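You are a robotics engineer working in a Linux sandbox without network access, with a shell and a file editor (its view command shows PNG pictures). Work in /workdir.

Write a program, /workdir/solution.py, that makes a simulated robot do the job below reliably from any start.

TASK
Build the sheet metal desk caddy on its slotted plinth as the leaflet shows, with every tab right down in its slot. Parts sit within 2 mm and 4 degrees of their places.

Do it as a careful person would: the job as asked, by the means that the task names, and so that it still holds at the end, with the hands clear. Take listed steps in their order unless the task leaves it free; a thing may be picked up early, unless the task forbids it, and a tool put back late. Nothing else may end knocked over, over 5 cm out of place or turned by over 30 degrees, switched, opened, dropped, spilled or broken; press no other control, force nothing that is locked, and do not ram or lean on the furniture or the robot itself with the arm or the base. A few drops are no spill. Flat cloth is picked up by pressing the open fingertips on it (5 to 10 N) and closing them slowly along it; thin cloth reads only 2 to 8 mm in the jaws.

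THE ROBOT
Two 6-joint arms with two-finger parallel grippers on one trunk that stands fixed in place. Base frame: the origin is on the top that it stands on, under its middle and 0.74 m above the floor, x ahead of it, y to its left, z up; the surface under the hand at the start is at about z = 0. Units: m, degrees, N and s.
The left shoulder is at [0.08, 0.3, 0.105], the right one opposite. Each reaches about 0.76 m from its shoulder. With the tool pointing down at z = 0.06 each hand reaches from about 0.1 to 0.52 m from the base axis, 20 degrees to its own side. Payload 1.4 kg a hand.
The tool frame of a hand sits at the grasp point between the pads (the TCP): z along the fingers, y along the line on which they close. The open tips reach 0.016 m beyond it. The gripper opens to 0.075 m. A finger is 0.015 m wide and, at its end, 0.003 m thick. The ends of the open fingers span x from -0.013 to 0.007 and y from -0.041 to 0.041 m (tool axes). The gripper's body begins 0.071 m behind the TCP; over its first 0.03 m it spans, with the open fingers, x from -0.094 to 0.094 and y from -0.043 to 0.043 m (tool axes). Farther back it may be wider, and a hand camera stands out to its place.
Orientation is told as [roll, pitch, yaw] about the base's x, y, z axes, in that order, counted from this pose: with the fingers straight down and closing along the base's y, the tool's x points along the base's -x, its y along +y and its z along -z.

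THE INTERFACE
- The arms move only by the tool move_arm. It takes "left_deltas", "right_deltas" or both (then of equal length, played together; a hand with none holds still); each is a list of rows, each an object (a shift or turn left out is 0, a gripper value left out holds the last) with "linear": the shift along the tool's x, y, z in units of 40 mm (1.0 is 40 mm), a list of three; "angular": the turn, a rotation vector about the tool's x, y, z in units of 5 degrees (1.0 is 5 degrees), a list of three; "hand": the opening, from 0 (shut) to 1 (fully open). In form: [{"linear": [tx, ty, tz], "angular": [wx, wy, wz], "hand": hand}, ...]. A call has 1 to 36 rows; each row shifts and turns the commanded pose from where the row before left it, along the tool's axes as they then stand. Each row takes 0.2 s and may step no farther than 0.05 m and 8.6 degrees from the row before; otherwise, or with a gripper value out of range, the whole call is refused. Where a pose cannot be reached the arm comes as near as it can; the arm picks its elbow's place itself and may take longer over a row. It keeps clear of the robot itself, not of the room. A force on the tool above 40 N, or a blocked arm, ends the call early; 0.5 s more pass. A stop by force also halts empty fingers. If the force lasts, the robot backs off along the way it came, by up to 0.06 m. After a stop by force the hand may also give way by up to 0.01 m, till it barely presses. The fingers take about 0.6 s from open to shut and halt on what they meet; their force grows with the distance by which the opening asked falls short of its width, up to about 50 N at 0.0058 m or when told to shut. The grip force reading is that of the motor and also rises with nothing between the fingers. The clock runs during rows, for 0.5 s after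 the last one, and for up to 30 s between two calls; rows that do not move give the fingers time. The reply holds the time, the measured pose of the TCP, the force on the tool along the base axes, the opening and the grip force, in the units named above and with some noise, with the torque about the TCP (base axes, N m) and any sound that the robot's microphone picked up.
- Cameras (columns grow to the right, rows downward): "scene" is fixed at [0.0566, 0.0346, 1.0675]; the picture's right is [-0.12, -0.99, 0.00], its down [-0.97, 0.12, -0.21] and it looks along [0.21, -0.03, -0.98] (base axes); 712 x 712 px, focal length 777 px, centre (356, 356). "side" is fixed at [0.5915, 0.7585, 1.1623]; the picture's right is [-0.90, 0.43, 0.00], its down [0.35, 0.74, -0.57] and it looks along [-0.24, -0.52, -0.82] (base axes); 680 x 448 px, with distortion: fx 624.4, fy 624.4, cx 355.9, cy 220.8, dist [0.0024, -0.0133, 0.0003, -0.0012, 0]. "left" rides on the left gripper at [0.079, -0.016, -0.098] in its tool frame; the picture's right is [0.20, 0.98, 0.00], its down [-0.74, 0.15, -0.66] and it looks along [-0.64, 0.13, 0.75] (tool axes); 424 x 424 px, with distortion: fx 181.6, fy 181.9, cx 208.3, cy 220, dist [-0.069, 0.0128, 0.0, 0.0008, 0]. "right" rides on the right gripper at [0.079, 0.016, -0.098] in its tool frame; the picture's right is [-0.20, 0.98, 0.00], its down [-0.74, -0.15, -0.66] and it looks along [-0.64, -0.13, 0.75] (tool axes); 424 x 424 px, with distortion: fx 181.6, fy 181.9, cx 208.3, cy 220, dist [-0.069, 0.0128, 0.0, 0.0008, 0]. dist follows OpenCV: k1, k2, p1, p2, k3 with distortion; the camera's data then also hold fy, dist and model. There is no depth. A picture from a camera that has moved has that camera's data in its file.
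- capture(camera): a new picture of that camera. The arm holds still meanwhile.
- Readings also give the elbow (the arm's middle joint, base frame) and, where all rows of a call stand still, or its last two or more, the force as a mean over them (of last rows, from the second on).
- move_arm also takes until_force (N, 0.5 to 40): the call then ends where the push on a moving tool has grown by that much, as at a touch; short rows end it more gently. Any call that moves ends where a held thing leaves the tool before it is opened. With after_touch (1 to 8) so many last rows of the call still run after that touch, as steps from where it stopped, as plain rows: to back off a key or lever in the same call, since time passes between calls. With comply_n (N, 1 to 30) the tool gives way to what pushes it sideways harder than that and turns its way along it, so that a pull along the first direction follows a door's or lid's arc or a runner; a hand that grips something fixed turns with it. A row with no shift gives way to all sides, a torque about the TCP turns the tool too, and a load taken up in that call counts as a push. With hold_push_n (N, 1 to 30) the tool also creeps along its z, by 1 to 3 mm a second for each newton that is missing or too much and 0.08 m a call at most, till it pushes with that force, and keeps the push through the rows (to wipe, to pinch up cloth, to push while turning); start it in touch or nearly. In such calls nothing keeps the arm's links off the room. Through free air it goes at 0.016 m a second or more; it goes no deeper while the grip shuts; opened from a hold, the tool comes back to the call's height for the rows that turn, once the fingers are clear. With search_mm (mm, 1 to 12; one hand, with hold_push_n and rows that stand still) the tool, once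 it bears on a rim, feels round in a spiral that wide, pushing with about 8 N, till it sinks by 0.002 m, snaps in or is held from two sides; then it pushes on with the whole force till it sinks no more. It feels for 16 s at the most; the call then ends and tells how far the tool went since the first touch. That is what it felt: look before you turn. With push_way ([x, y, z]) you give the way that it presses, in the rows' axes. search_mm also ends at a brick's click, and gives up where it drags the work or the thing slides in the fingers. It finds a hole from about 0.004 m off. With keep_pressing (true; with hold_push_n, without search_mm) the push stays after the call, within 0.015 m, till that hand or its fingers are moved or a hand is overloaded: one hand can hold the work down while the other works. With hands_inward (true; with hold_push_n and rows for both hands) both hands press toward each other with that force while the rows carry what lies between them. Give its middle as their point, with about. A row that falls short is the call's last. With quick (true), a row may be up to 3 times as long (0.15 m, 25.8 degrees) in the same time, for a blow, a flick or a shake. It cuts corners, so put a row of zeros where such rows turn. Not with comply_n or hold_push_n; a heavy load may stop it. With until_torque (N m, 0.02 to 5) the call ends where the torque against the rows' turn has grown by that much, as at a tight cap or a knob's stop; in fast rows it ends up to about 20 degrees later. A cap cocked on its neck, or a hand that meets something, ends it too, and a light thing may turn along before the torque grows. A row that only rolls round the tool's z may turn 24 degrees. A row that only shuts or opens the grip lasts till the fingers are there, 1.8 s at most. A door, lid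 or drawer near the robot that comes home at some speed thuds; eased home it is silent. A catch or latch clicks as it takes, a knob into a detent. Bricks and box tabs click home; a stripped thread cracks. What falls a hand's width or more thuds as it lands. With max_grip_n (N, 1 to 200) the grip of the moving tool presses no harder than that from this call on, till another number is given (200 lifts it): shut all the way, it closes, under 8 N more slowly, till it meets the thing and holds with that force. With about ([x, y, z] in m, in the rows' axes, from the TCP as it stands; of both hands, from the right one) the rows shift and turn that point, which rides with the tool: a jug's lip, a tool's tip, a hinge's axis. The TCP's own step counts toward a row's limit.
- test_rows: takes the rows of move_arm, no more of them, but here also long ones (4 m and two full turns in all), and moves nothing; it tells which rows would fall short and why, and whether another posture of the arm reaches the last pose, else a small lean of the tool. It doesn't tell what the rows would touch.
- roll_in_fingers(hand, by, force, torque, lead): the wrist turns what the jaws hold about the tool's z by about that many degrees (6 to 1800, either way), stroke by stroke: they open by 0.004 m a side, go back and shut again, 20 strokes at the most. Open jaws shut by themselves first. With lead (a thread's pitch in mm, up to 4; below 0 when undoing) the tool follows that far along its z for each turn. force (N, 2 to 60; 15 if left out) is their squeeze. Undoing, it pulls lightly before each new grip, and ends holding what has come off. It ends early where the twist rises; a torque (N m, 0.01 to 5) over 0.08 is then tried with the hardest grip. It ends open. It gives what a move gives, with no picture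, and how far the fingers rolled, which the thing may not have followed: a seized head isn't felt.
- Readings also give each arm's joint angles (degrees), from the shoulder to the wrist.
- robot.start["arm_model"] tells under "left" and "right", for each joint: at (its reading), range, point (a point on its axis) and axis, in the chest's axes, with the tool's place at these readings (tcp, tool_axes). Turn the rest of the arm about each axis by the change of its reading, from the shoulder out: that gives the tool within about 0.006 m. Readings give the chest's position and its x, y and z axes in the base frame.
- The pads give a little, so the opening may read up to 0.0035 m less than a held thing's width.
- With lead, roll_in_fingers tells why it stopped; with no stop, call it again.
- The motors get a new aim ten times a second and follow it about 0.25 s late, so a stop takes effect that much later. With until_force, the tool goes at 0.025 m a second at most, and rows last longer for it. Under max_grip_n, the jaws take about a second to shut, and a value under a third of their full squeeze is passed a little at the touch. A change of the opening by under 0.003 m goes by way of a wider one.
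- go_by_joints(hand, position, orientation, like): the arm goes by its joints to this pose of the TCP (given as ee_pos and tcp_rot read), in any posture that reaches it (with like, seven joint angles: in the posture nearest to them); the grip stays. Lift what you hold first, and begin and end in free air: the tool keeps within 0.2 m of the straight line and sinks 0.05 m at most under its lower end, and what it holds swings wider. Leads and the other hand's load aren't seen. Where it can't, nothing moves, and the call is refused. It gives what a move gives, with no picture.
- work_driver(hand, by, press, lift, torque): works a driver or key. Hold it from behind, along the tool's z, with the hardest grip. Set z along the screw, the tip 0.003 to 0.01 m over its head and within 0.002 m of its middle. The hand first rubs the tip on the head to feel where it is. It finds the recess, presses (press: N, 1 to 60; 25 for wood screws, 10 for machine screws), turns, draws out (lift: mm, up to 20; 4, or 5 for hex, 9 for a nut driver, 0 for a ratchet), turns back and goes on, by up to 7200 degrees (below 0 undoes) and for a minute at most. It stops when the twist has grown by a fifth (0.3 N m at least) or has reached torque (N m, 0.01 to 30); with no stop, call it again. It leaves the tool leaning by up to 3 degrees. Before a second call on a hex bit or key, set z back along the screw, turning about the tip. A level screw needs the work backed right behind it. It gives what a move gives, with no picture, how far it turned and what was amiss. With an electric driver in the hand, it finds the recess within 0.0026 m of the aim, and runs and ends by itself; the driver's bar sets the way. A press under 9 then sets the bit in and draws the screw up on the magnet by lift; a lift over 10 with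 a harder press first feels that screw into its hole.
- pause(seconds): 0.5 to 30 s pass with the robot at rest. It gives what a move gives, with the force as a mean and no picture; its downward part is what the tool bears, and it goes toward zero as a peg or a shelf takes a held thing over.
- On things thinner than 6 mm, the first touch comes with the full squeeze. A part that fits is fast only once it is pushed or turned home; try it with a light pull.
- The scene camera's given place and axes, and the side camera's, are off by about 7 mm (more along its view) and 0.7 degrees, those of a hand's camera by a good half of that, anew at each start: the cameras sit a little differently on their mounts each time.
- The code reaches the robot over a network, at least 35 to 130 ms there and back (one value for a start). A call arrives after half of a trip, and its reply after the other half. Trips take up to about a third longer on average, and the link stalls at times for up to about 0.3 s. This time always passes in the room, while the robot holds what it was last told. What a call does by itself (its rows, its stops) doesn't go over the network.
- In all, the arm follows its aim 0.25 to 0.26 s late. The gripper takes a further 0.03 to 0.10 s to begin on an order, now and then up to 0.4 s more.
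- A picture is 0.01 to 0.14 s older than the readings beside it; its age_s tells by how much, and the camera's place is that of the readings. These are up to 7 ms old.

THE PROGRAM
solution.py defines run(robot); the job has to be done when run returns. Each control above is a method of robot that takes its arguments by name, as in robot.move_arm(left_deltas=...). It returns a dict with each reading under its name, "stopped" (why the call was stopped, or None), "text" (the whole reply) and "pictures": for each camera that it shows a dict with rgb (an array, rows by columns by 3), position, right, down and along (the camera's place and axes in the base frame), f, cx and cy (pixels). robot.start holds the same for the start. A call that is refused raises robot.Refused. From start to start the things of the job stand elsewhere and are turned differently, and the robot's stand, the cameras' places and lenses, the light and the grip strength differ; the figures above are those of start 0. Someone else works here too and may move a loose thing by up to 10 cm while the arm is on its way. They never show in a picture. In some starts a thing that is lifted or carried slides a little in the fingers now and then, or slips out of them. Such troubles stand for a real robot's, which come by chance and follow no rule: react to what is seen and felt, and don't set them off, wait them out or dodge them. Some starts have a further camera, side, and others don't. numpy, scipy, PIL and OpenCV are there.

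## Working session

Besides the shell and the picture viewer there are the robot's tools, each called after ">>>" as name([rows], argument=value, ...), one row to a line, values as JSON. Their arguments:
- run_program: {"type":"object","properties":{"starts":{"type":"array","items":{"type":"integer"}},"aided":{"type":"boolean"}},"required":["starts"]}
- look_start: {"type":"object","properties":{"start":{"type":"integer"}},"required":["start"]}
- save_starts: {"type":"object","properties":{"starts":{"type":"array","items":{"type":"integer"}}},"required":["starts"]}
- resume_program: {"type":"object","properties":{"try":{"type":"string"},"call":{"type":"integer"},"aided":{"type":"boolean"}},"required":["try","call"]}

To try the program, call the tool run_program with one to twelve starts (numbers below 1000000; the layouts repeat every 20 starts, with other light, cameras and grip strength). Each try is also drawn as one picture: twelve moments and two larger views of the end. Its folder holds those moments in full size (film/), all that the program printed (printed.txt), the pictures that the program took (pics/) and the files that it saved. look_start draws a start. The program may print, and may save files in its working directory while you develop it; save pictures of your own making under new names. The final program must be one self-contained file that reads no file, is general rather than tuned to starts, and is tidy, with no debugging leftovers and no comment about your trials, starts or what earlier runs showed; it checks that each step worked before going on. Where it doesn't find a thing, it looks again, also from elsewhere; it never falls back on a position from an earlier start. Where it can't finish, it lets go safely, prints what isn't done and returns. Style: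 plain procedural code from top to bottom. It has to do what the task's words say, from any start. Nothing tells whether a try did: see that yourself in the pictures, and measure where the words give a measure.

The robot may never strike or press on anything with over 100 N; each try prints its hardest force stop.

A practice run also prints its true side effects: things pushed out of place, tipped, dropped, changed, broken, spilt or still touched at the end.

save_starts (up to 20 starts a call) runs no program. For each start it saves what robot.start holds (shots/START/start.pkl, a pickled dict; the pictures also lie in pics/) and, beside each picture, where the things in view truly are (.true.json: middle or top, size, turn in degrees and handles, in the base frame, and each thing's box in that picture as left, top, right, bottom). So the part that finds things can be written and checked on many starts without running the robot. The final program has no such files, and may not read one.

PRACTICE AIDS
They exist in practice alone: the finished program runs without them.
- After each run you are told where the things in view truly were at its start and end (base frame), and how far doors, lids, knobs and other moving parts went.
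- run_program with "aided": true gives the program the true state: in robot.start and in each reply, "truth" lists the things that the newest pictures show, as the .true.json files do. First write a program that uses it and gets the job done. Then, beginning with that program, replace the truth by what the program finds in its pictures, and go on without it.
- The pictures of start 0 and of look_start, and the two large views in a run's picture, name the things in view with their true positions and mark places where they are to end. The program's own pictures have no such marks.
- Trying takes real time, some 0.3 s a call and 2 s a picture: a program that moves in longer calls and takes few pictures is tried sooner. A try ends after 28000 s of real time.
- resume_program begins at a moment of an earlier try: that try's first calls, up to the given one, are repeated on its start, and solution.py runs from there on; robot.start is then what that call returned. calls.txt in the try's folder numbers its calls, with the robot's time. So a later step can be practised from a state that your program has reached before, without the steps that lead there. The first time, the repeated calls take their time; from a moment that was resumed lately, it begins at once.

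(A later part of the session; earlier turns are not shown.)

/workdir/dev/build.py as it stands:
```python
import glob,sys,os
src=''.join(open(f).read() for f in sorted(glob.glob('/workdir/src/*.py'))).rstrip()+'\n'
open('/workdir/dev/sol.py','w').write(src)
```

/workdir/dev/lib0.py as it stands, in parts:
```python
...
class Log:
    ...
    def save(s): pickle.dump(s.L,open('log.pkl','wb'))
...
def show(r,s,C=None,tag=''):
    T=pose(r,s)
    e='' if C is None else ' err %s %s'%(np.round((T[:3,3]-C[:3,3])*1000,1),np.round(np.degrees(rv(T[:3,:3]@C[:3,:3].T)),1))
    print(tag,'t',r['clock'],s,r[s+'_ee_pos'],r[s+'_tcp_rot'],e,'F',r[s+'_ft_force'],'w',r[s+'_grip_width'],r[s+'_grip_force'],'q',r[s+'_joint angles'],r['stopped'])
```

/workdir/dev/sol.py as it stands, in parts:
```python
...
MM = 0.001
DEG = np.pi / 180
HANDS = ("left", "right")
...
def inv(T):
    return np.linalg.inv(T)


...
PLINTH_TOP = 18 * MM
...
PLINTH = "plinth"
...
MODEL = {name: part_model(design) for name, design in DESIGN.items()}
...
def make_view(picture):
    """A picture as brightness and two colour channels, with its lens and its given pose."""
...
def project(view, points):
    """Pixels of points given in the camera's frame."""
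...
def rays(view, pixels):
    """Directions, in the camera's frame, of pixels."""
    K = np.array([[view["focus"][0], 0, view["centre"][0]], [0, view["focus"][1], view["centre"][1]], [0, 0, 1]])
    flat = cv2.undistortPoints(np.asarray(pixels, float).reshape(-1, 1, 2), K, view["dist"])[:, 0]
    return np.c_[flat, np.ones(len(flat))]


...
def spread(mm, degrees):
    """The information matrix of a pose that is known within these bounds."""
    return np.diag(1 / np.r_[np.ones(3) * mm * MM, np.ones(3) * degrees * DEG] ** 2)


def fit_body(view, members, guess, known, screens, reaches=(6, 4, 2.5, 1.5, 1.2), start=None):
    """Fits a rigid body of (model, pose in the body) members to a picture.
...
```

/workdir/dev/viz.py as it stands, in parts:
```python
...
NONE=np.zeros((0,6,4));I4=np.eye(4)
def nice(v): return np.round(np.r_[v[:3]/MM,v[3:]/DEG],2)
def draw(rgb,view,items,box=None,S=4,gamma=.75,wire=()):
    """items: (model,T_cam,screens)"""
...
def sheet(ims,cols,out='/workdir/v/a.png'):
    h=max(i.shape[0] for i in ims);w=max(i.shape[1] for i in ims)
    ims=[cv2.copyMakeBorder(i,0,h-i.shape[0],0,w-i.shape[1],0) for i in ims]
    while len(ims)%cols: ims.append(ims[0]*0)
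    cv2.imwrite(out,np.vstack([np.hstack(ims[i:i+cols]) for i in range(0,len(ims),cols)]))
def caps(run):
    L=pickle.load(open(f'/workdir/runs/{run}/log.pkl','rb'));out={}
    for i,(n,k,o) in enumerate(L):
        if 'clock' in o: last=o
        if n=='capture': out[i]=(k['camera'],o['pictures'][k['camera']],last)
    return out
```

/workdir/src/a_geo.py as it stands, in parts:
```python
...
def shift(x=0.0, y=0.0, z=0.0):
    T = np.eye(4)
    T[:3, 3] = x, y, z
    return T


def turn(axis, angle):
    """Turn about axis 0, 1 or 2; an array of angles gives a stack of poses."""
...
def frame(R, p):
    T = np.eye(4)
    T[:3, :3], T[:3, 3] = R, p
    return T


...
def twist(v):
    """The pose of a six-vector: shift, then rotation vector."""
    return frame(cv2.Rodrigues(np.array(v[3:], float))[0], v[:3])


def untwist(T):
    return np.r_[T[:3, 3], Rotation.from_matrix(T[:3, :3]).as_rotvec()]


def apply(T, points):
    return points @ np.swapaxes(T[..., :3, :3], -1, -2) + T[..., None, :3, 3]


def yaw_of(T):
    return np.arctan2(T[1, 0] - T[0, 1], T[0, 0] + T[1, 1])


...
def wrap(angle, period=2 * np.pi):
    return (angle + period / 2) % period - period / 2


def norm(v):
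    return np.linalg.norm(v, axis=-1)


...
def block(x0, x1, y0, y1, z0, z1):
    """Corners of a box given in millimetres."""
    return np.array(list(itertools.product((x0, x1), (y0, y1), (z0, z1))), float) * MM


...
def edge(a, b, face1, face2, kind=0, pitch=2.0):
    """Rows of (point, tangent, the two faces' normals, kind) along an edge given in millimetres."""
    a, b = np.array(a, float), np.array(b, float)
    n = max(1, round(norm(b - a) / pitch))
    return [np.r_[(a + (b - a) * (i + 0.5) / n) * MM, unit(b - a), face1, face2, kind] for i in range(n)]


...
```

```bash
cd /workdir; cat > dev/t2.py <<'E'
from viz import *
TP=shift(.247,.019,.018)@turn(2,-28*DEG)
C=caps('004_start0')
def tool(last,h): return frame(Rotation.from_euler('xyz',last[h+'_tcp_rot'],degrees=True).as_matrix()@np.diag([-1.,1,-1]),last[h+'_ee_pos'])
def plinth(i):
    v=make_view(C[i][1]);g=inv(v['pose'])@TP;best=None;rng=np.random.default_rng(0)
    for k in range(60):
        st=twist(np.r_[rng.normal(size=3)*.003,rng.normal(size=3)*.035])@g
        r=fit_body(v,[(MODEL[PLINTH],I4)],st,spread(10,5),NONE)
        if best is None or r['count']>best['count']: best=r
    print(i,best['count'],best['share'],nice(untwist(frame(I4[:3,:3],-v['pose'][:3,3])@TP@inv(best['pose'])@inv(frame(v['pose'][:3,:3],0)))));return TP@inv(best['pose'])
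W={i:plinth(i) for i in (11,40,39,42,44)}
X=inv(tool(C[7][2],'left'))@make_view(C[7][1])['pose'];print(X)
pickle.dump((W,X),open('/workdir/dev/t2.pkl','wb'))
E
python3 dev/t2.py; cat > dev/t3.py <<'E'
from viz import *
C=caps('004_start0');W,X=pickle.load(open('/workdir/dev/t2.pkl','rb'))
def slab(z0,x0,y0,z1,x1,y1):
    return np.array([(x[i],y[j],z) for i in (0,1) for j in (0,1) for z,x,y in ((z0,x0,y0),(z1,x1,y1))],float)*MM
def grip(w):
    F=[slab(16,(-6,6),(0,3),-20,(-38,8),(0,14)),slab(-20,(-38,8),(0,14),-58,(-80,9),(0,34)),slab(-58,(-80,9),(0,34),-72,(-80,9),(0,34))]
    return [ (f+[0,w/2,0])*[1,s,1] for f in F for s in (-1,1)]+[block(-92,8,-46,46,-86,-72),block(-73,-15,-29,29,-190,-86)]
ims=[]
for i,j,w,box,S in ((44,11,0,(120,20,400,220),3),(42,40,0,(100,0,380,200),3),(39,40,.075,(70,0,350,200),3),(40,40,.075,(50,170,330,370),3)):
    v=make_view(C[i][1]);T=inv(W[i])@W[j]@inv(X)
    ims.append(draw(C[i][1]['rgb'],v,[],box=box,S=S,gamma=.5,wire=[apply(T,b) for b in grip(w)]))
sheet(ims,2)
E
python3 dev/t3.py
```

```text
11 207 1.0 [-0.9   7.55  4.41  1.32  0.42 -3.11]
40 220 0.9649122807017544 [ 8.54  4.67  6.75  1.46  0.18 -2.97]
39 130 0.9701492537313433 [ -0.92 -17.08   2.25   0.53   5.43   1.42]
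42 129 0.9626865671641791 [ -0.86 -17.15   2.36   0.54   5.43   1.41]
44 132 0.9850746268656716 [ -0.88 -16.97   2.51   0.48   5.44   1.41]
[[ 0.205 -0.738 -0.643  0.078]
 [ 0.979  0.155  0.134 -0.017]
 [ 0.001 -0.657  0.754 -0.097]
 [ 0.     0.     0.     1.   ]]
```

View /workdir/v/a.png

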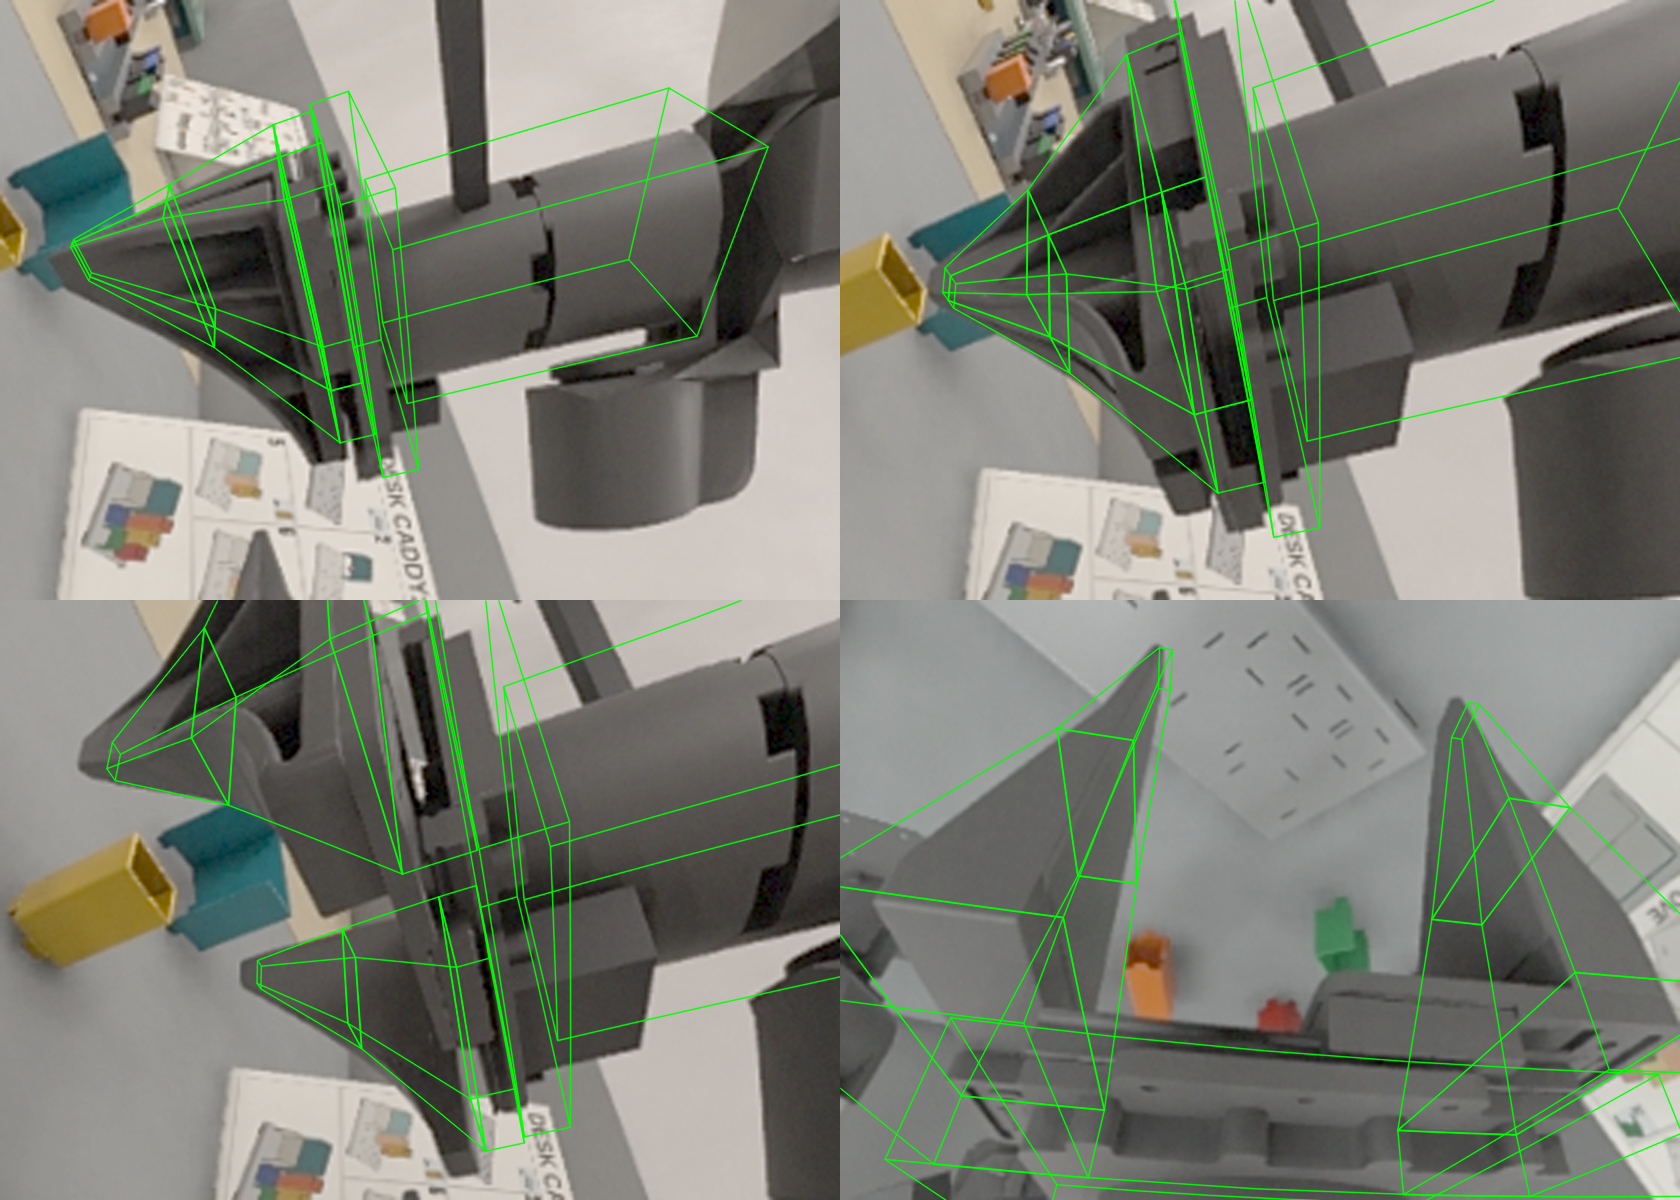

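```bash
cd /workdir; cat > dev/t4.py <<'E'
from viz import *
C=caps('003_start0')
sheet([draw(C[i][1]['rgb'],None,[],box=b,S=4,gamma=.45) for i,b in ((28,(50,175,225,375)),(30,(110,175,300,375)))],2)
E
python3 dev/t4.py
```

```text
(no output)
```

View /workdir/v/a.png

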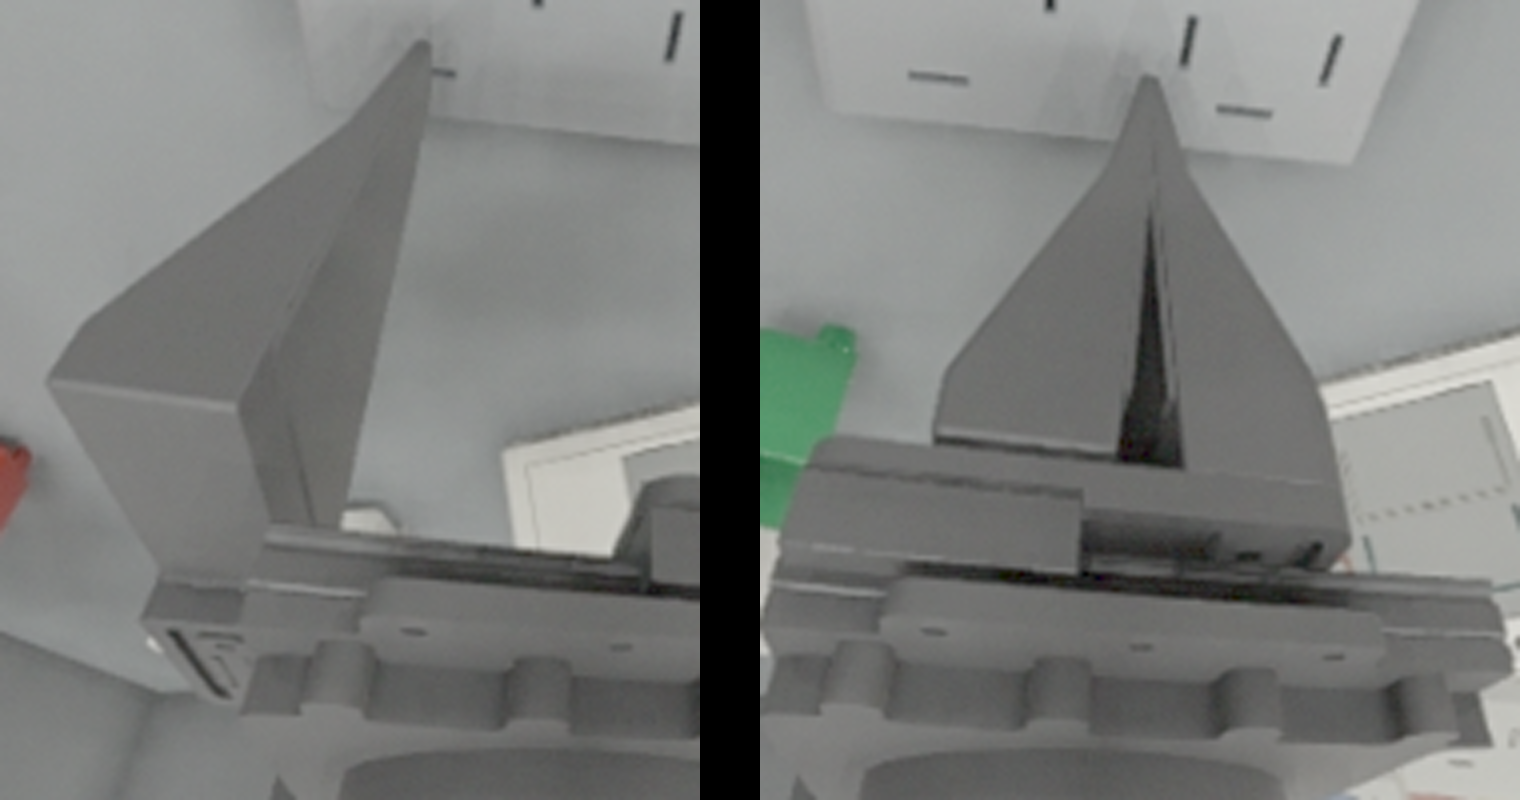

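```bash
cd /workdir; cat > dev/t5.py <<'E'
from viz import *
C=caps('003_start0');W,X=pickle.load(open('/workdir/dev/t2.pkl','rb'));v=make_view(C[28][1])
pts={'tip out':((418,42),(1143,77)),'tip in':((431,44),(1151,77)),'knee':((347,126),(1103,177)),'c1':((82,325),(947,370)),'shoulder':((49,380),(933,436)),'inner':((240,406),(1119,450))}
o=lambda p:X[:3,:3]@rays(v,[50+p[0]/4-.5,175+p[1]/4-.5])[0]
s=lambda p:X[:3,:3]@rays(v,[110+(p[0]-760)/4-.5,175+p[1]/4-.5])[0]
for k,(a,b) in pts.items():
    A=np.c_[o(a),-s(b)];t,res,*_=np.linalg.lstsq(A,[0,-.0373,0],rcond=None);print(k,(X[:3,3]+t[1]*s(b))*1000,np.sqrt(res)*1000)
y0=(X[:3,3]+0)[1]
for yy in(-.0398,-.042):
  for p in ((432,90),(400,260),(345,530)):
    d=o(p);print(yy,(X[:3,3]+d*(yy-X[1,3])/d[1])*1000)
# spread of the finger tips over starts
for h in HANDS:
    ims=[]
    for s_ in range(20):
        d=pickle.load(open(f'shots/{s_}/start.pkl','rb'));p=d['pictures'][h]
        T=frame(Rotation.from_euler('xyz',d[h+'_tcp_rot'],degrees=True).as_matrix()@np.diag([-1.,1,-1]),d[h+'_ee_pos'])
        if s_<3:print(h,nice(untwist(inv(T)@make_view(p)['pose'])),p['f'],p['cx'],p['cy'],p['dist'])
        ims.append(cv2.resize(p['rgb'][165:345,50:370],None,fx=.9,fy=.9,interpolation=cv2.INTER_AREA)[...,::-1])
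    if h=='left': sheet(ims,5)
E
python3 dev/t5.py
```

```text
tip out [ 6.053 -4.65  16.159] [0.123]
tip in [ 4.601 -2.863 18.929] [0.346]
knee [  2.716 -10.123  -9.54 ] [2.078]
c1 [  6.248 -26.115 -50.402] [0.255]
shoulder [  5.308 -26.015 -57.973] [0.777]
inner [  6.486  -6.377 -57.794] [0.076]
-0.0398 [ -6.291 -39.8    19.332]
-0.0398 [-26.877 -39.8    -6.371]
-0.0398 [-49.401 -39.8   -46.706]
-0.042 [-14.563 -42.     30.754]
-0.042 [-37.168 -42.      2.53 ]
-0.042 [-61.901 -42.    -41.76 ]
left [ 77.69 -16.51 -97.07 -34.33 -27.94  74.61] 181.6 208.3 220.0 [-0.069  0.013  0.     0.001  0.   ]
left [ 79.02 -16.01 -97.3  -34.34 -27.94  74.68] 181.6 208.3 220.0 [-0.069  0.013  0.     0.001  0.   ]
left [ 78.8  -17.04 -97.69 -34.28 -27.95  74.81] 181.6 208.3 220.0 [-0.069  0.013  0.     0.001  0.   ]
right [ 79.23  15.93 -99.85 -29.46 -36.25  96.75] 181.6 208.3 220.0 [-0.069  0.013  0.     0.001  0.   ]
right [ 78.17  16.65 -99.43 -29.47 -36.22  96.84] 181.6 208.3 220.0 [-0.069  0.013  0.     0.001  0.   ]
right [ 79.07  16.12 -99.05 -29.52 -36.24  96.88] 181.6 208.3 220.0 [-0.069  0.013  0.     0.001  0.   ]
```

```bash
cd /workdir; cat > src/b_arm.py <<'E'
# ---------------------------------------------------------------- the arms

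# Joints here: base yaw, shoulder, elbow, wrist pitch, wrist yaw, roll; all zero with the
# upper arm upright and the forearm and the tool pointing ahead.
LOW = np.array([-148, -88, -88, -88, -88, -118]) * DEG
HIGH = np.array([148, 118, 85, 88, 88, 118]) * DEG
LINKS = [(2, shift()), (1, shift(0.02)), (1, shift(z=0.264)), (1, shift(0.245, 0, 0.06)), (2, shift(0.074)), (0, shift())]
TOOL = shift(0.1663, 0, -0.044) @ turn(1, 90 * DEG)
FINGERS_DOWN = turn(1, np.pi)
FULL_OPENING = 75 * MM
FINGERTIP = 16 * MM


def link_frames(base, q):
    """The frame after each joint, and the tool's, for joint angles (..., 6)."""
    T, frames = shift(*base), []
    for i, (axis, offset) in enumerate(LINKS):
        T = T @ offset @ turn(axis, q[..., i])
        frames.append(T)
    return frames + [T @ TOOL]


def tool_at(base, q):
    return link_frames(base, q)[-1]


def joints_for(base, T):
    """Joint angles (..., 6) for tool poses (..., 4, 4), NaN where they are out of reach."""
    wrist = T @ inv(TOOL)
    x, y, z = np.moveaxis(wrist[..., :3, 3] - base, -1, 0)
    yaw = np.arctan2(y, x)
    wrist = turn(2, -yaw) @ wrist
    swing = np.arcsin(np.clip(wrist[..., 1, 0], -1, 1))
    pitch = np.arctan2(-wrist[..., 2, 0], wrist[..., 0, 0])
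    out, up = np.hypot(x, y) - 0.02 - 0.074 * np.cos(pitch), z + 0.074 * np.sin(pitch)
    upper, fore = 0.264, np.hypot(0.245, 0.06)
    cosine = (out ** 2 + up ** 2 - upper ** 2 - fore ** 2) / (2 * upper * fore)
    bend = np.arccos(np.where(np.abs(cosine) <= 1, cosine, np.nan))
    shoulder = np.arctan2(out, up) - np.arctan2(fore * np.sin(bend), upper + fore * np.cos(bend))
    elbow = bend - np.arctan2(0.245, 0.06)
    rest = turn(2, -swing) @ turn(1, -pitch) @ wrist
    return np.stack([yaw, shoulder, elbow, pitch - shoulder - elbow, swing,
                     np.arctan2(rest[..., 2, 1], rest[..., 1, 1])], -1)


def read_tool(reply, hand):
    R = Rotation.from_euler("xyz", reply[hand + "_tcp_rot"], degrees=True).as_matrix()
    return frame(R @ FINGERS_DOWN[:3, :3], reply[hand + "_ee_pos"])


def wedge(z0, x0, y0, z1, x1, y1):
    """Corners of a solid between two level rectangles given in millimetres."""
    return np.array([(x[i], y[j], z) for i in (0, 1) for j in (0, 1) for z, x, y in ((z0, x0, y0), (z1, x1, y1))], float) * MM


FINGER = np.array([wedge(16, (-6, 6), (0, 2.5), -9, (-27, 6), (0, 8)),
                   wedge(-9, (-27, 6), (0, 8), -45, (-62, 6), (2, 24)),
                   wedge(-45, (-62, 6), (2, 24), -72, (-92, 6), (3, 30))])
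HAND_BODY = np.array([block(-94, 4, -46, 46, -88, -60), block(-88, -14, -31, 31, -200, -88),
                      block(64, 100, -35, 35, -125, -84), block(-15, 80, -22, 22, -140, -105)])


def fingers(opening):
    one = FINGER + [0, opening / 2, 0]
    return np.concatenate([one, one * [1, -1, 1]])


def finger_model(opening):
    """The fingers' outline as their own camera sees it."""
    outer = [(6, 2.2, 16.5), (6, 7.4, -8.5), (6, 23.6, -50.5), (6, 23.6, -57)]
    inner = [(-9, 0, 13), (-27, 0.3, -8), (-45, 1, -33)]
    edges = []
    for side in (-1, 1):
        for line, inward in ((outer, -side), (inner, side)):
            points = (np.array(line) + [0, opening / MM / 2, 0]) * [1, side, 1]
            for a, b in zip(points, points[1:]):
                edges += edge(a, b, [1, 0, 0], [0, inward, 0], kind=1)
        edges += edge((6, side * (opening / MM / 2 + 0.6), 16.5), (6, side * (opening / MM / 2 + 1.6), 16.5),
                      [1, 0, 0], [0, 0, -1], kind=1, pitch=0.25)
    return dict(edges=np.array(edges), planes=NO_SOLIDS, bends=[], hue=None)


NO_SOLIDS = np.zeros((0, 6, 4))
SAME = np.eye(4)


E
cat > src/d_find.py <<'E'
# ---------------------------------------------------------------- finding things in a picture

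def on_level(view, pixels, height):
    """Where the rays of pixels meet a level plane."""
    eye, directions = view["pose"][:3, 3], rays(view, pixels) @ view["pose"][:3, :3].T
    return eye + directions * ((height - eye[2]) / np.minimum(directions[:, 2], -0.02))[:, None]


def find_mount(view, nominal, opening):
    """A hand camera's pose in its tool's frame, from where its fingers show."""
    model, guess = [(finger_model(opening), SAME)], inv(nominal)
    fits = [fit_body(view, model, guess, spread(5, 0.3), NO_SOLIDS, (6, 3, 1.5, 1.2), shift(x, y, z) @ guess)
            for x, y, z in itertools.product((-6 * MM, 0, 6 * MM), (-6 * MM, 0, 6 * MM), (-4 * MM, 4 * MM))]
    best = max(fits, key=lambda fit: fit["count"])
    return inv(best["pose"]), best["share"]


def slot_marks(view):
    """Pixels, and places at the plinth's height, of dark marks that have a slot's size."""
    luma = cv2.GaussianBlur(view["image"][..., 0], (0, 0), 0.6)
    size = 2 * int(2 + 2.5 * MM * view["focus"][0] / max(view["pose"][2, 3], 0.08)) + 1
    ground = cv2.morphologyEx(luma, cv2.MORPH_CLOSE, np.ones((size, size), np.uint8))
    dark = (luma < 0.8 * ground) & (ground > 0.75 * np.median(luma))
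    count, labels, stats, centres = cv2.connectedComponentsWithStats(dark.astype(np.uint8))
    marks = []
    for i in range(1, count):
        x, y, width, height, area = stats[i]
        if 3 <= area <= 600:
            rows, columns = np.nonzero(labels[y:y + height, x:x + width] == i)
            points = on_level(view, np.c_[columns + x, rows + y], PLINTH_TOP)[:, :2]
            short, long = np.sqrt(12 * np.maximum(np.linalg.eigvalsh(np.cov(points.T)), 0))
            if 7 * MM < long < 20 * MM and short < 0.65 * long:
                marks.append([*centres[i], *points.mean(0)])
    return np.array(marks).reshape(-1, 4)


def plinth_guesses(view):
    """Poses of the plinth, in the camera's frame, under which many dark marks are its slots."""
    marks = slot_marks(view)
    if len(marks) < 5:
        return []
    centres = MODEL[PLINTH]["slots"].mean(1)
    slots, spots = centres[:, 0] + 1j * centres[:, 1], marks[:, 2] + 1j * marks[:, 3]
    gaps = np.abs(spots[:, None] - spots)
    i, j = np.nonzero(np.triu((gaps > 0.025) & (gaps < 0.08)))
    pick = np.random.default_rng(0).permutation(len(i))[:600]
    i, j = i[pick], j[pick]
    a, b = np.nonzero(~np.eye(len(slots), dtype=bool))
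    ratio = (spots[j] - spots[i])[:, None] / (slots[b] - slots[a])
    pair, match = np.nonzero(np.abs(np.abs(ratio) - 1) < 0.08)
    spin = ratio[pair, match]
    origin = spots[i[pair]] - spin * slots[a[match]]
    grid = np.full((1000, 1000), 255, np.uint8)

    def cells(z):
        return (np.clip(z.real / 0.002 + 400, 0, 999).astype(int), np.clip(z.imag / 0.002 + 500, 0, 999).astype(int))

    grid[cells(spots)] = 0
    nearness = np.exp(-(cv2.distanceTransform(grid, cv2.DIST_L2, 3) / 2.0) ** 2)
    scores = nearness[cells(origin[:, None] + spin[:, None] * slots)].sum(1)
    guesses, taken = [], []
    for k in np.argsort(-scores)[:60]:
        if scores[k] < 3.5 or len(guesses) == 5:
            break
        if any(abs(origin[k] - origin[m]) < 0.008 and abs(spin[k] - spin[m]) < 0.15 for m in taken):
            continue
        taken.append(k)
        rough = inv(view["pose"]) @ shift(origin[k].real, origin[k].imag, PLINTH_TOP) @ turn(2, np.angle(spin[k]))

        def misses(v):
            offsets = project(view, apply(rough @ twist(v), centres))[:, None] - marks[:, :2]
            nearest = offsets[np.arange(len(centres)), norm(offsets).argmin(1)]
            return np.r_[nearest.ravel(), v[:3] / 0.02, v[3:] / 0.06]

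        v = np.zeros(6)
        for tolerance in (0.004 * view["focus"][0] / norm(rough[:3, 3]), 1.0):
            v = least_squares(misses, v, loss="cauchy", f_scale=tolerance, x_scale="jac", max_nfev=15).x
        guesses.append(rough @ twist(v))
    return guesses


E
cat > dev/t6.py <<'E'
from viz import *
import time
O={h:[] for h in HANDS};ims=[]
for s in range(20):
    d=pickle.load(open(f'shots/{s}/start.pkl','rb'));line=f'{s}'
    for h in HANDS:
        v=make_view(d['pictures'][h]);X0=inv(read_tool(d,h))@v['pose'];w=d[h+'_grip_width']
        X,sh=find_mount(v,X0,w);e=nice(untwist(X@inv(X0)));e[:3]=(X-X0)[:3,3]*1000;O[h].append(e);line+=f' | {sh:.2f} {e[:3].round(1)}'
        if s in (1,8,13): ims.append(draw(d['pictures'][h]['rgb'],v,[(finger_model(w),inv(X),NONE)],box=(50,165,370,325),S=2))
    v=make_view(d['pictures']['scene']);t=time.time();G=plinth_guesses(v)
    F=[fit_body(v,[(MODEL[PLINTH],I4)],g,spread(20,2),NONE,(2,1.5,1.2)) for g in G];f=max(F,key=lambda f:f['count']);T=v['pose']@f['pose']
    tr=[x for x in json.load(open(f'shots/{s}/pics/000_scene.true.json'))['things'] if x['name']=='slotted plinth'][0]
    print(line,'| %.1fs'%(time.time()-t),len(slot_marks(v)),[x['count'] for x in F],((T[:3,3]-tr['centre'])*1000).round(),round(wrap(yaw_of(T)-tr['yaw']*DEG)/DEG,1))
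for h in HANDS: print(np.mean(O[h],0),np.std(O[h],0))
sheet(ims,2)
E
python3 dev/t6.py
```

```text
0 | 0.94 [ 1.9  1.8 -3. ] | 0.94 [ 3.3  1.3 -2.1] | 0.4s 151 [228] [18.  3. 18.] 0.5
1 | 0.89 [ 1.2 -0.7 -0.4] | 0.94 [-1.4 -1.8  7.8] | 0.2s 144 [228] [6. 9. 6.] 0.2
2 | 0.92 [-2.9 -0.4  2.1] | 0.94 [0.2 3.7 1.1] | 0.3s 197 [228] [  9. -18.   7.] -0.5
3 | 0.94 [-0.1  1.8  2. ] | 0.94 [-4.3 -1.2  4.7] | 0.4s 179 [218, 112] [ -7. -14.  -0.] 1.0
4 | 0.93 [-1.3  1.5  1.5] | 0.93 [-5.1 -2.1  9.2] | 0.2s 198 [228] [-0.  1. 15.] 0.9
5 | 0.92 [ 0.2 -3.8  1.5] | 0.94 [6.9 1.3 1.7] | 0.3s 149 [228] [14.  8. 20.] -0.7
6 | 0.88 [ 4.7  0.9 -3. ] | 0.93 [0.2 0.1 4.6] | 0.2s 161 [228] [ 5. 12.  2.] 0.1
7 | 0.96 [-4.2  2.6  4.2] | 0.90 [-0.9  1.3 -2.9] | 0.2s 111 [228] [ -5. -10.  15.] -0.3
8 | 0.85 [-0.3 -2.5  6.6] | 0.93 [2.1 3.2 5.7] | 0.2s 119 [225] [ -6. -12.  17.] 0.1
9 | 0.96 [ 0.1  2.7 -3.3] | 0.94 [5.1 2.9 3.6] | 0.2s 184 [228] [-12.  12.   5.] -0.1
10 | 0.94 [-1.9 -1.4  5.2] | 0.93 [2.8 4.8 1.9] | 0.2s 103 [228] [ 5. -2.  7.] 0.7
11 | 0.88 [-3.3  0.5  2.6] | 0.94 [ 3.7  0.  -1.6] | 0.2s 142 [228] [27. 12. 31.] 0.8
12 | 0.84 [-4.4 -1.1  4.2] | 0.94 [0.8 0.5 1.9] | 0.2s 107 [228] [-4. 15. 16.] 0.4
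13 | 0.85 [ 2.2 -4.3  0.3] | 0.96 [-3.1 -6.4  5.3] | 0.6s 141 [165, 76, 69, 77] [ -4. -19.   7.] -0.2
14 | 0.93 [-3.7 -0.4  3.7] | 0.94 [-4.5 -1.   2.6] | 0.2s 155 [228] [-5. -8. 10.] -0.2
15 | 0.91 [-3.  -0.7  0.6] | 0.85 [-0.3 -1.8 -2.2] | 0.2s 176 [228] [-12.  11.  16.] 0.7
16 | 0.88 [-8.4  2.3  3.6] | 0.94 [0.8 1.6 3.5] | 0.2s 173 [228] [-0. -1. 17.] -0.1
17 | 0.96 [-0.3  0.2  0.8] | 0.92 [-2.3 -0.4  6.7] | 0.2s 154 [227] [-8.  0. 19.] 0.5
18 | 0.97 [-0.9  5.1 -2.1] | 0.95 [ 1.6 -2.6  8.3] | 0.4s 196 [228, 109] [-11.  -3.  24.] -0.9
19 | 0.93 [-7.7  3.3  2.5] | 0.97 [-2.1 -1.4  1. ] | 0.3s 191 [228] [ 6. -5.  0.] 0.2
[-1.61   0.367  1.479  0.022 -0.018 -0.111] [3.13  2.304 2.724 0.161 0.101 0.089]
[ 0.172  0.096  3.041 -0.099  0.059  0.093] [3.161 2.5   3.493 0.187 0.077 0.131]
```

View /workdir/v/a.png

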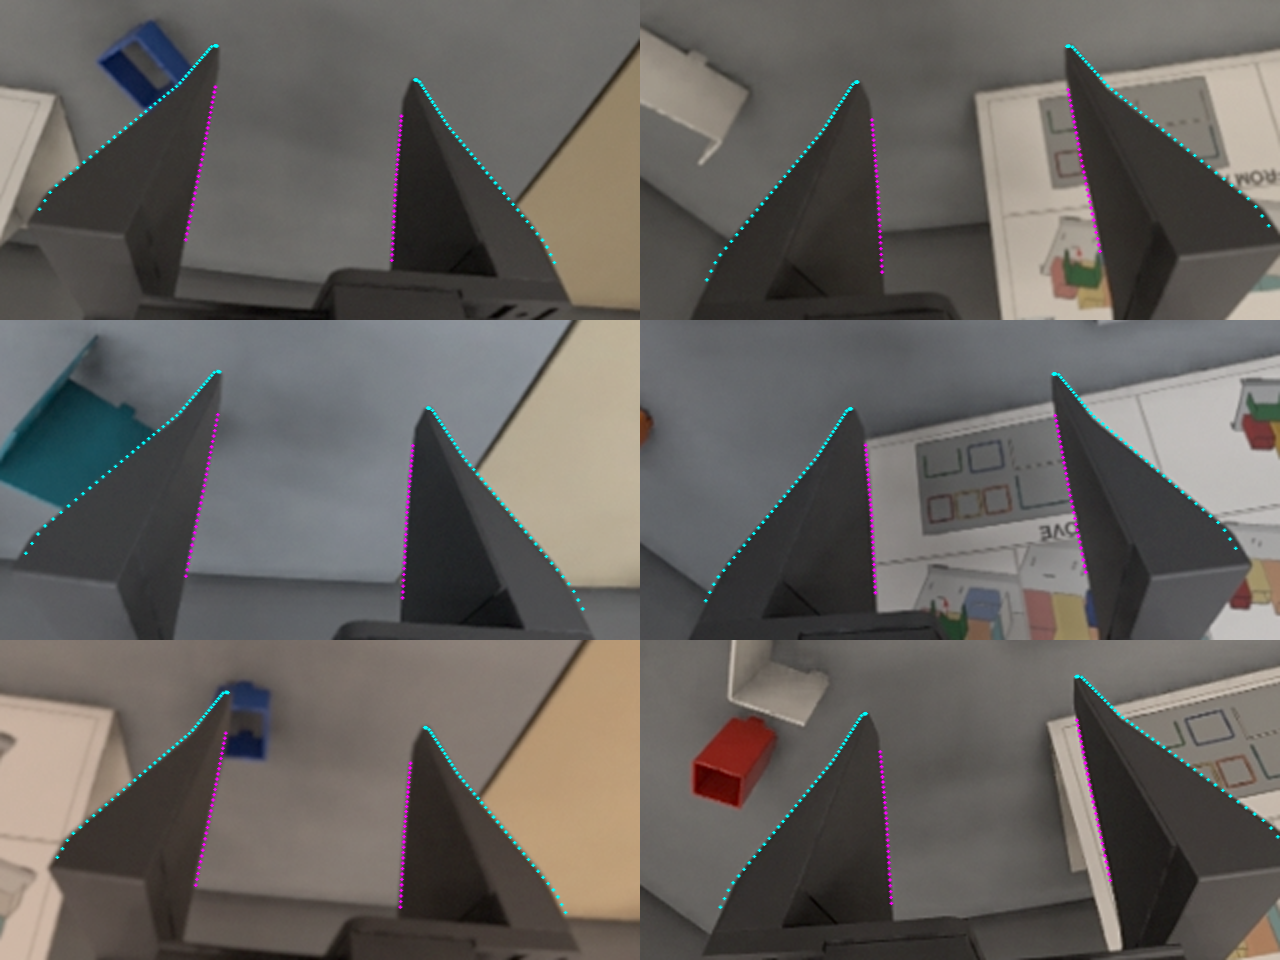

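```bash
cd /workdir; python3 - <<'E'
s=open('src/b_arm.py').read()
s=s.replace("[(6, 2.2, 16.5), (6, 7.4, -8.5), (6, 23.6, -50.5), (6, 23.6, -57)]","[(6.5, 2.2, 15), (6.5, 7.4, -10), (6.5, 23.6, -52), (6.5, 23.6, -58.5)]").replace("[(-9, 0, 13), (-27, 0.3, -8), (-45, 1, -33)]","[(-8.5, 0, 11.5), (-26.5, 0.3, -9.5), (-44.5, 1, -34.5)]")
s=s.replace("edge((6, side * (opening / MM / 2 + 0.6), 16.5), (6, side * (opening / MM / 2 + 1.6), 16.5)","edge((6.5, side * (opening / MM / 2 + 0.6), 15), (6.5, side * (opening / MM / 2 + 1.6), 15)")
open('src/b_arm.py','w').write(s)
E
python3 dev/build.py
cat > solution.py <<'E'
import sys,os
sys.path.insert(0,'/workdir/dev')
from sol import *
from lib0 import Log,torpy
import pickle
def run(robot):
    R=Log(robot);rng=np.random.default_rng(1)
    t={x['name']:x for x in robot.start['truth']};pc=np.array(t['slotted plinth']['centre']);lx=t['leaflet']['centre'][0]-.0965
    base={'left':np.array([.06,.3,.105]),'right':np.array([.06,-.3,.105])}
    V=np.concatenate([fingers(.075),HAND_BODY]).reshape(-1,3);C={};cmd=[]
    def safe(h,q):
        T=tool_at(base[h],q);P=apply(T,V);F=link_frames(base[h],q)
        return (q>LOW+.06).all() and (q<HIGH-.06).all() and P[...,2].min()>.125 and (P[...,0]-lx-.48*P[...,2]).max()<-.04 and np.hypot(P[...,0],P[...,1]).min()>.09 and F[3][...,2,3].min()>.2 and P[...,1].min()>-.48
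    def go(h,q1):
        q0=joints_for(base[h],C[h]);n=1
        while True:
            P=tool_at(base[h],np.linspace(q0,q1,n+1));D=np.array([untwist(inv(a)@b) for a,b in zip(P,P[1:])])
            if norm(D[:,:3]).max()<.045 and norm(D[:,3:]).max()<8*DEG: break
            n+=1
        rows=[{'linear':list(map(float,d[:3]/.04)),'angular':list(map(float,d[3:]/DEG/5))} for d in D]
        while rows: r=R.move_arm(**{h+'_deltas':rows[:36]});rows=rows[36:]
        C[h]=P[-1];cmd.append((len(R.L)-1,h,C[h],q0,q1));return r
    try:
        for h in HANDS:
            T=shift(.34,base[h][1],.155)@FINGERS_DOWN
            r=R.go_by_joints(hand=h,position=[float(x) for x in T[:3,3]],orientation=[0,0,0]);C[h]=T;print(r[h+'_ee_pos'],r[h+'_tcp_rot'],r['clock'])
            go(h,np.array([0,-25,5,70,0,0])*DEG)
        for h in HANDS:
            X=inv(read_tool(robot.start,h))@make_view(robot.start['pictures'][h])['pose'];n=0
            while n<22:
                q0=joints_for(base[h],C[h])
                T=shift(*(pc+rng.normal(size=3)*[.08,.08,0]+[0,0,rng.uniform(.135,.19)]))@twist([0,0,0,*rng.normal(size=2)*.35,0])@turn(2,rng.uniform(-4,4))@FINGERS_DOWN
                q=joints_for(base[h],T)
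                if not np.isfinite(q).all() or not safe(h,np.linspace(q0,q,20)): continue
                p=(inv(T@X)@[*pc,1])[:3]
                if p[2]<.1 or abs(p[0]/p[2])>.6 or not -.9<p[1]/p[2]<-.3: continue
                go(h,q);R.capture(camera=h);n+=1
                if n%4==0:
                    for sg in (1,-1):
                        d=sg*np.array([1,1,-1,1,1,1])*1.5*DEG
                        go(h,q+d);go(h,q);R.capture(camera=h)
            q0=joints_for(base[h],C[h]);q=np.array([0,-25,5,70,0,0])*DEG;m=q.copy();m[0]=q0[0];m[5]=q0[5];go(h,m);go(h,q)
    finally: R.save();pickle.dump(cmd,open('cmd.pkl','wb'))
E
```

```text
(no output)
```

>>> run_program(starts=[0,6,9], aided=true)

```text
start 0: the program ran to its end; ended at 179 s after 156 calls; force stops 0; side effects: none; picture: runs/005_start0/film.png
truly, at the start (base frame, m): slotted plinth middle [0.247, 0.019, 0.009], turned -28.0 degrees; tall letter pocket middle [0.359, 0.397, 0.047], turned -65.0 degrees; note pocket middle [0.519, -0.236, 0.029], turned 78.0 degrees; tall pen tube middle [0.291, -0.234, 0.049], turned 64.0 degrees; middle pen tube middle [0.287, 0.218, 0.039], turned -174.0 degrees; short pen tube middle [0.422, -0.326, 0.029], turned -33.0 degrees; clip well middle [0.212, 0.222, 0.016], turned -75.0 degrees; ticket pocket middle [0.41, -0.165, 0.023], turned 133.0 degrees; leaflet middle [0.57, 0.094, 0.133], turned -87.0 degrees
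truly, at the end (base frame, m): slotted plinth middle [0.247, 0.019, 0.009], turned -28.0 degrees; tall letter pocket middle [0.359, 0.397, 0.047], turned -65.0 degrees; note pocket middle [0.519, -0.236, 0.029], turned 78.0 degrees; tall pen tube middle [0.291, -0.234, 0.049], turned 64.0 degrees; middle pen tube middle [0.287, 0.218, 0.039], turned -174.0 degrees; short pen tube middle [0.422, -0.326, 0.029], turned -33.0 degrees; clip well middle [0.212, 0.222, 0.016], turned -75.0 degrees; ticket pocket middle [0.41, -0.165, 0.023], turned 133.0 degrees; leaflet middle [0.57, 0.094, 0.133], turned -87.0 degrees
[0.342, 0.2987, 0.1547] [-0.2, 0.0, 0.0] 1.0
[0.342, -0.2986, 0.1552] [0.3, -0.3, 0.2] 3.7

start 6: the program ran to its end; ended at 182 s after 156 calls; force stops 0; side effects: none; picture: runs/005_start6/film.png
truly, at the start (base frame, m): slotted plinth middle [0.276, -0.024, 0.009], turned -60.0 degrees; tall letter pocket middle [0.354, 0.235, 0.047], turned -68.0 degrees; note pocket middle [0.359, -0.303, 0.029], turned 45.0 degrees; tall pen tube middle [0.45, -0.045, 0.049], turned 63.0 degrees; middle pen tube middle [0.25, 0.242, 0.039], turned -1.0 degrees; short pen tube middle [0.415, -0.209, 0.029], turned -126.0 degrees; clip well middle [0.477, 0.41, 0.016], turned 133.0 degrees; ticket pocket middle [0.424, -0.428, 0.023], turned -156.0 degrees; leaflet middle [0.618, -0.023, 0.133], turned -89.0 degrees
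truly, at the end (base frame, m): slotted plinth middle [0.276, -0.024, 0.009], turned -60.0 degrees; tall letter pocket middle [0.354, 0.235, 0.047], turned -68.0 degrees; note pocket middle [0.359, -0.303, 0.029], turned 45.0 degrees; tall pen tube middle [0.45, -0.045, 0.049], turned 63.0 degrees; middle pen tube middle [0.25, 0.242, 0.039], turned -1.0 degrees; short pen tube middle [0.415, -0.209, 0.029], turned -126.0 degrees; clip well middle [0.477, 0.41, 0.016], turned 133.0 degrees; ticket pocket middle [0.424, -0.428, 0.023], turned -156.0 degrees
[0.3429, 0.2986, 0.1555] [-0.1, -0.2, 0.0] 1.0
[0.3423, -0.2985, 0.1557] [0.1, -0.3, -0.1] 4.0

start 9: the program ran to its end; ended at 167 s after 156 calls; force stops 0; side effects: none; picture: runs/005_start9/film.png
truly, at the start (base frame, m): slotted plinth middle [0.267, -0.002, 0.009], turned 168.0 degrees; tall letter pocket middle [0.318, 0.154, 0.047], turned -4.0 degrees; note pocket middle [0.414, -0.349, 0.029], turned 141.0 degrees; tall pen tube middle [0.398, -0.137, 0.049], turned 40.0 degrees; middle pen tube middle [0.405, 0.314, 0.039], turned -58.0 degrees; short pen tube middle [0.254, -0.336, 0.029], turned 22.0 degrees; clip well middle [0.249, 0.229, 0.016], turned -118.0 degrees; ticket pocket middle [0.234, -0.177, 0.023], turned 30.0 degrees; leaflet middle [0.567, 0.007, 0.133], turned -89.0 degrees
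truly, at the end (base frame, m): slotted plinth middle [0.267, -0.002, 0.009], turned 168.0 degrees; tall letter pocket middle [0.318, 0.154, 0.047], turned -4.0 degrees; note pocket middle [0.414, -0.349, 0.029], turned 141.0 degrees; tall pen tube middle [0.398, -0.137, 0.049], turned 40.0 degrees; middle pen tube middle [0.405, 0.314, 0.039], turned -58.0 degrees; short pen tube middle [0.254, -0.336, 0.029], turned 22.0 degrees; clip well middle [0.249, 0.229, 0.016], turned -118.0 degrees; ticket pocket middle [0.234, -0.177, 0.023], turned 30.0 degrees; leaflet middle [0.567, 0.007, 0.133], turned -89.0 degrees
[0.3441, 0.299, 0.1553] [-0.2, -0.4, -0.1] 1.0
[0.3437, -0.2988, 0.1543] [0.3, -0.2, -0.1] 3.7
```

```bash
ls /workdir/runs
```

```text
002_start0
003_start0
004_start0
005_start0
005_start6
005_start9
```

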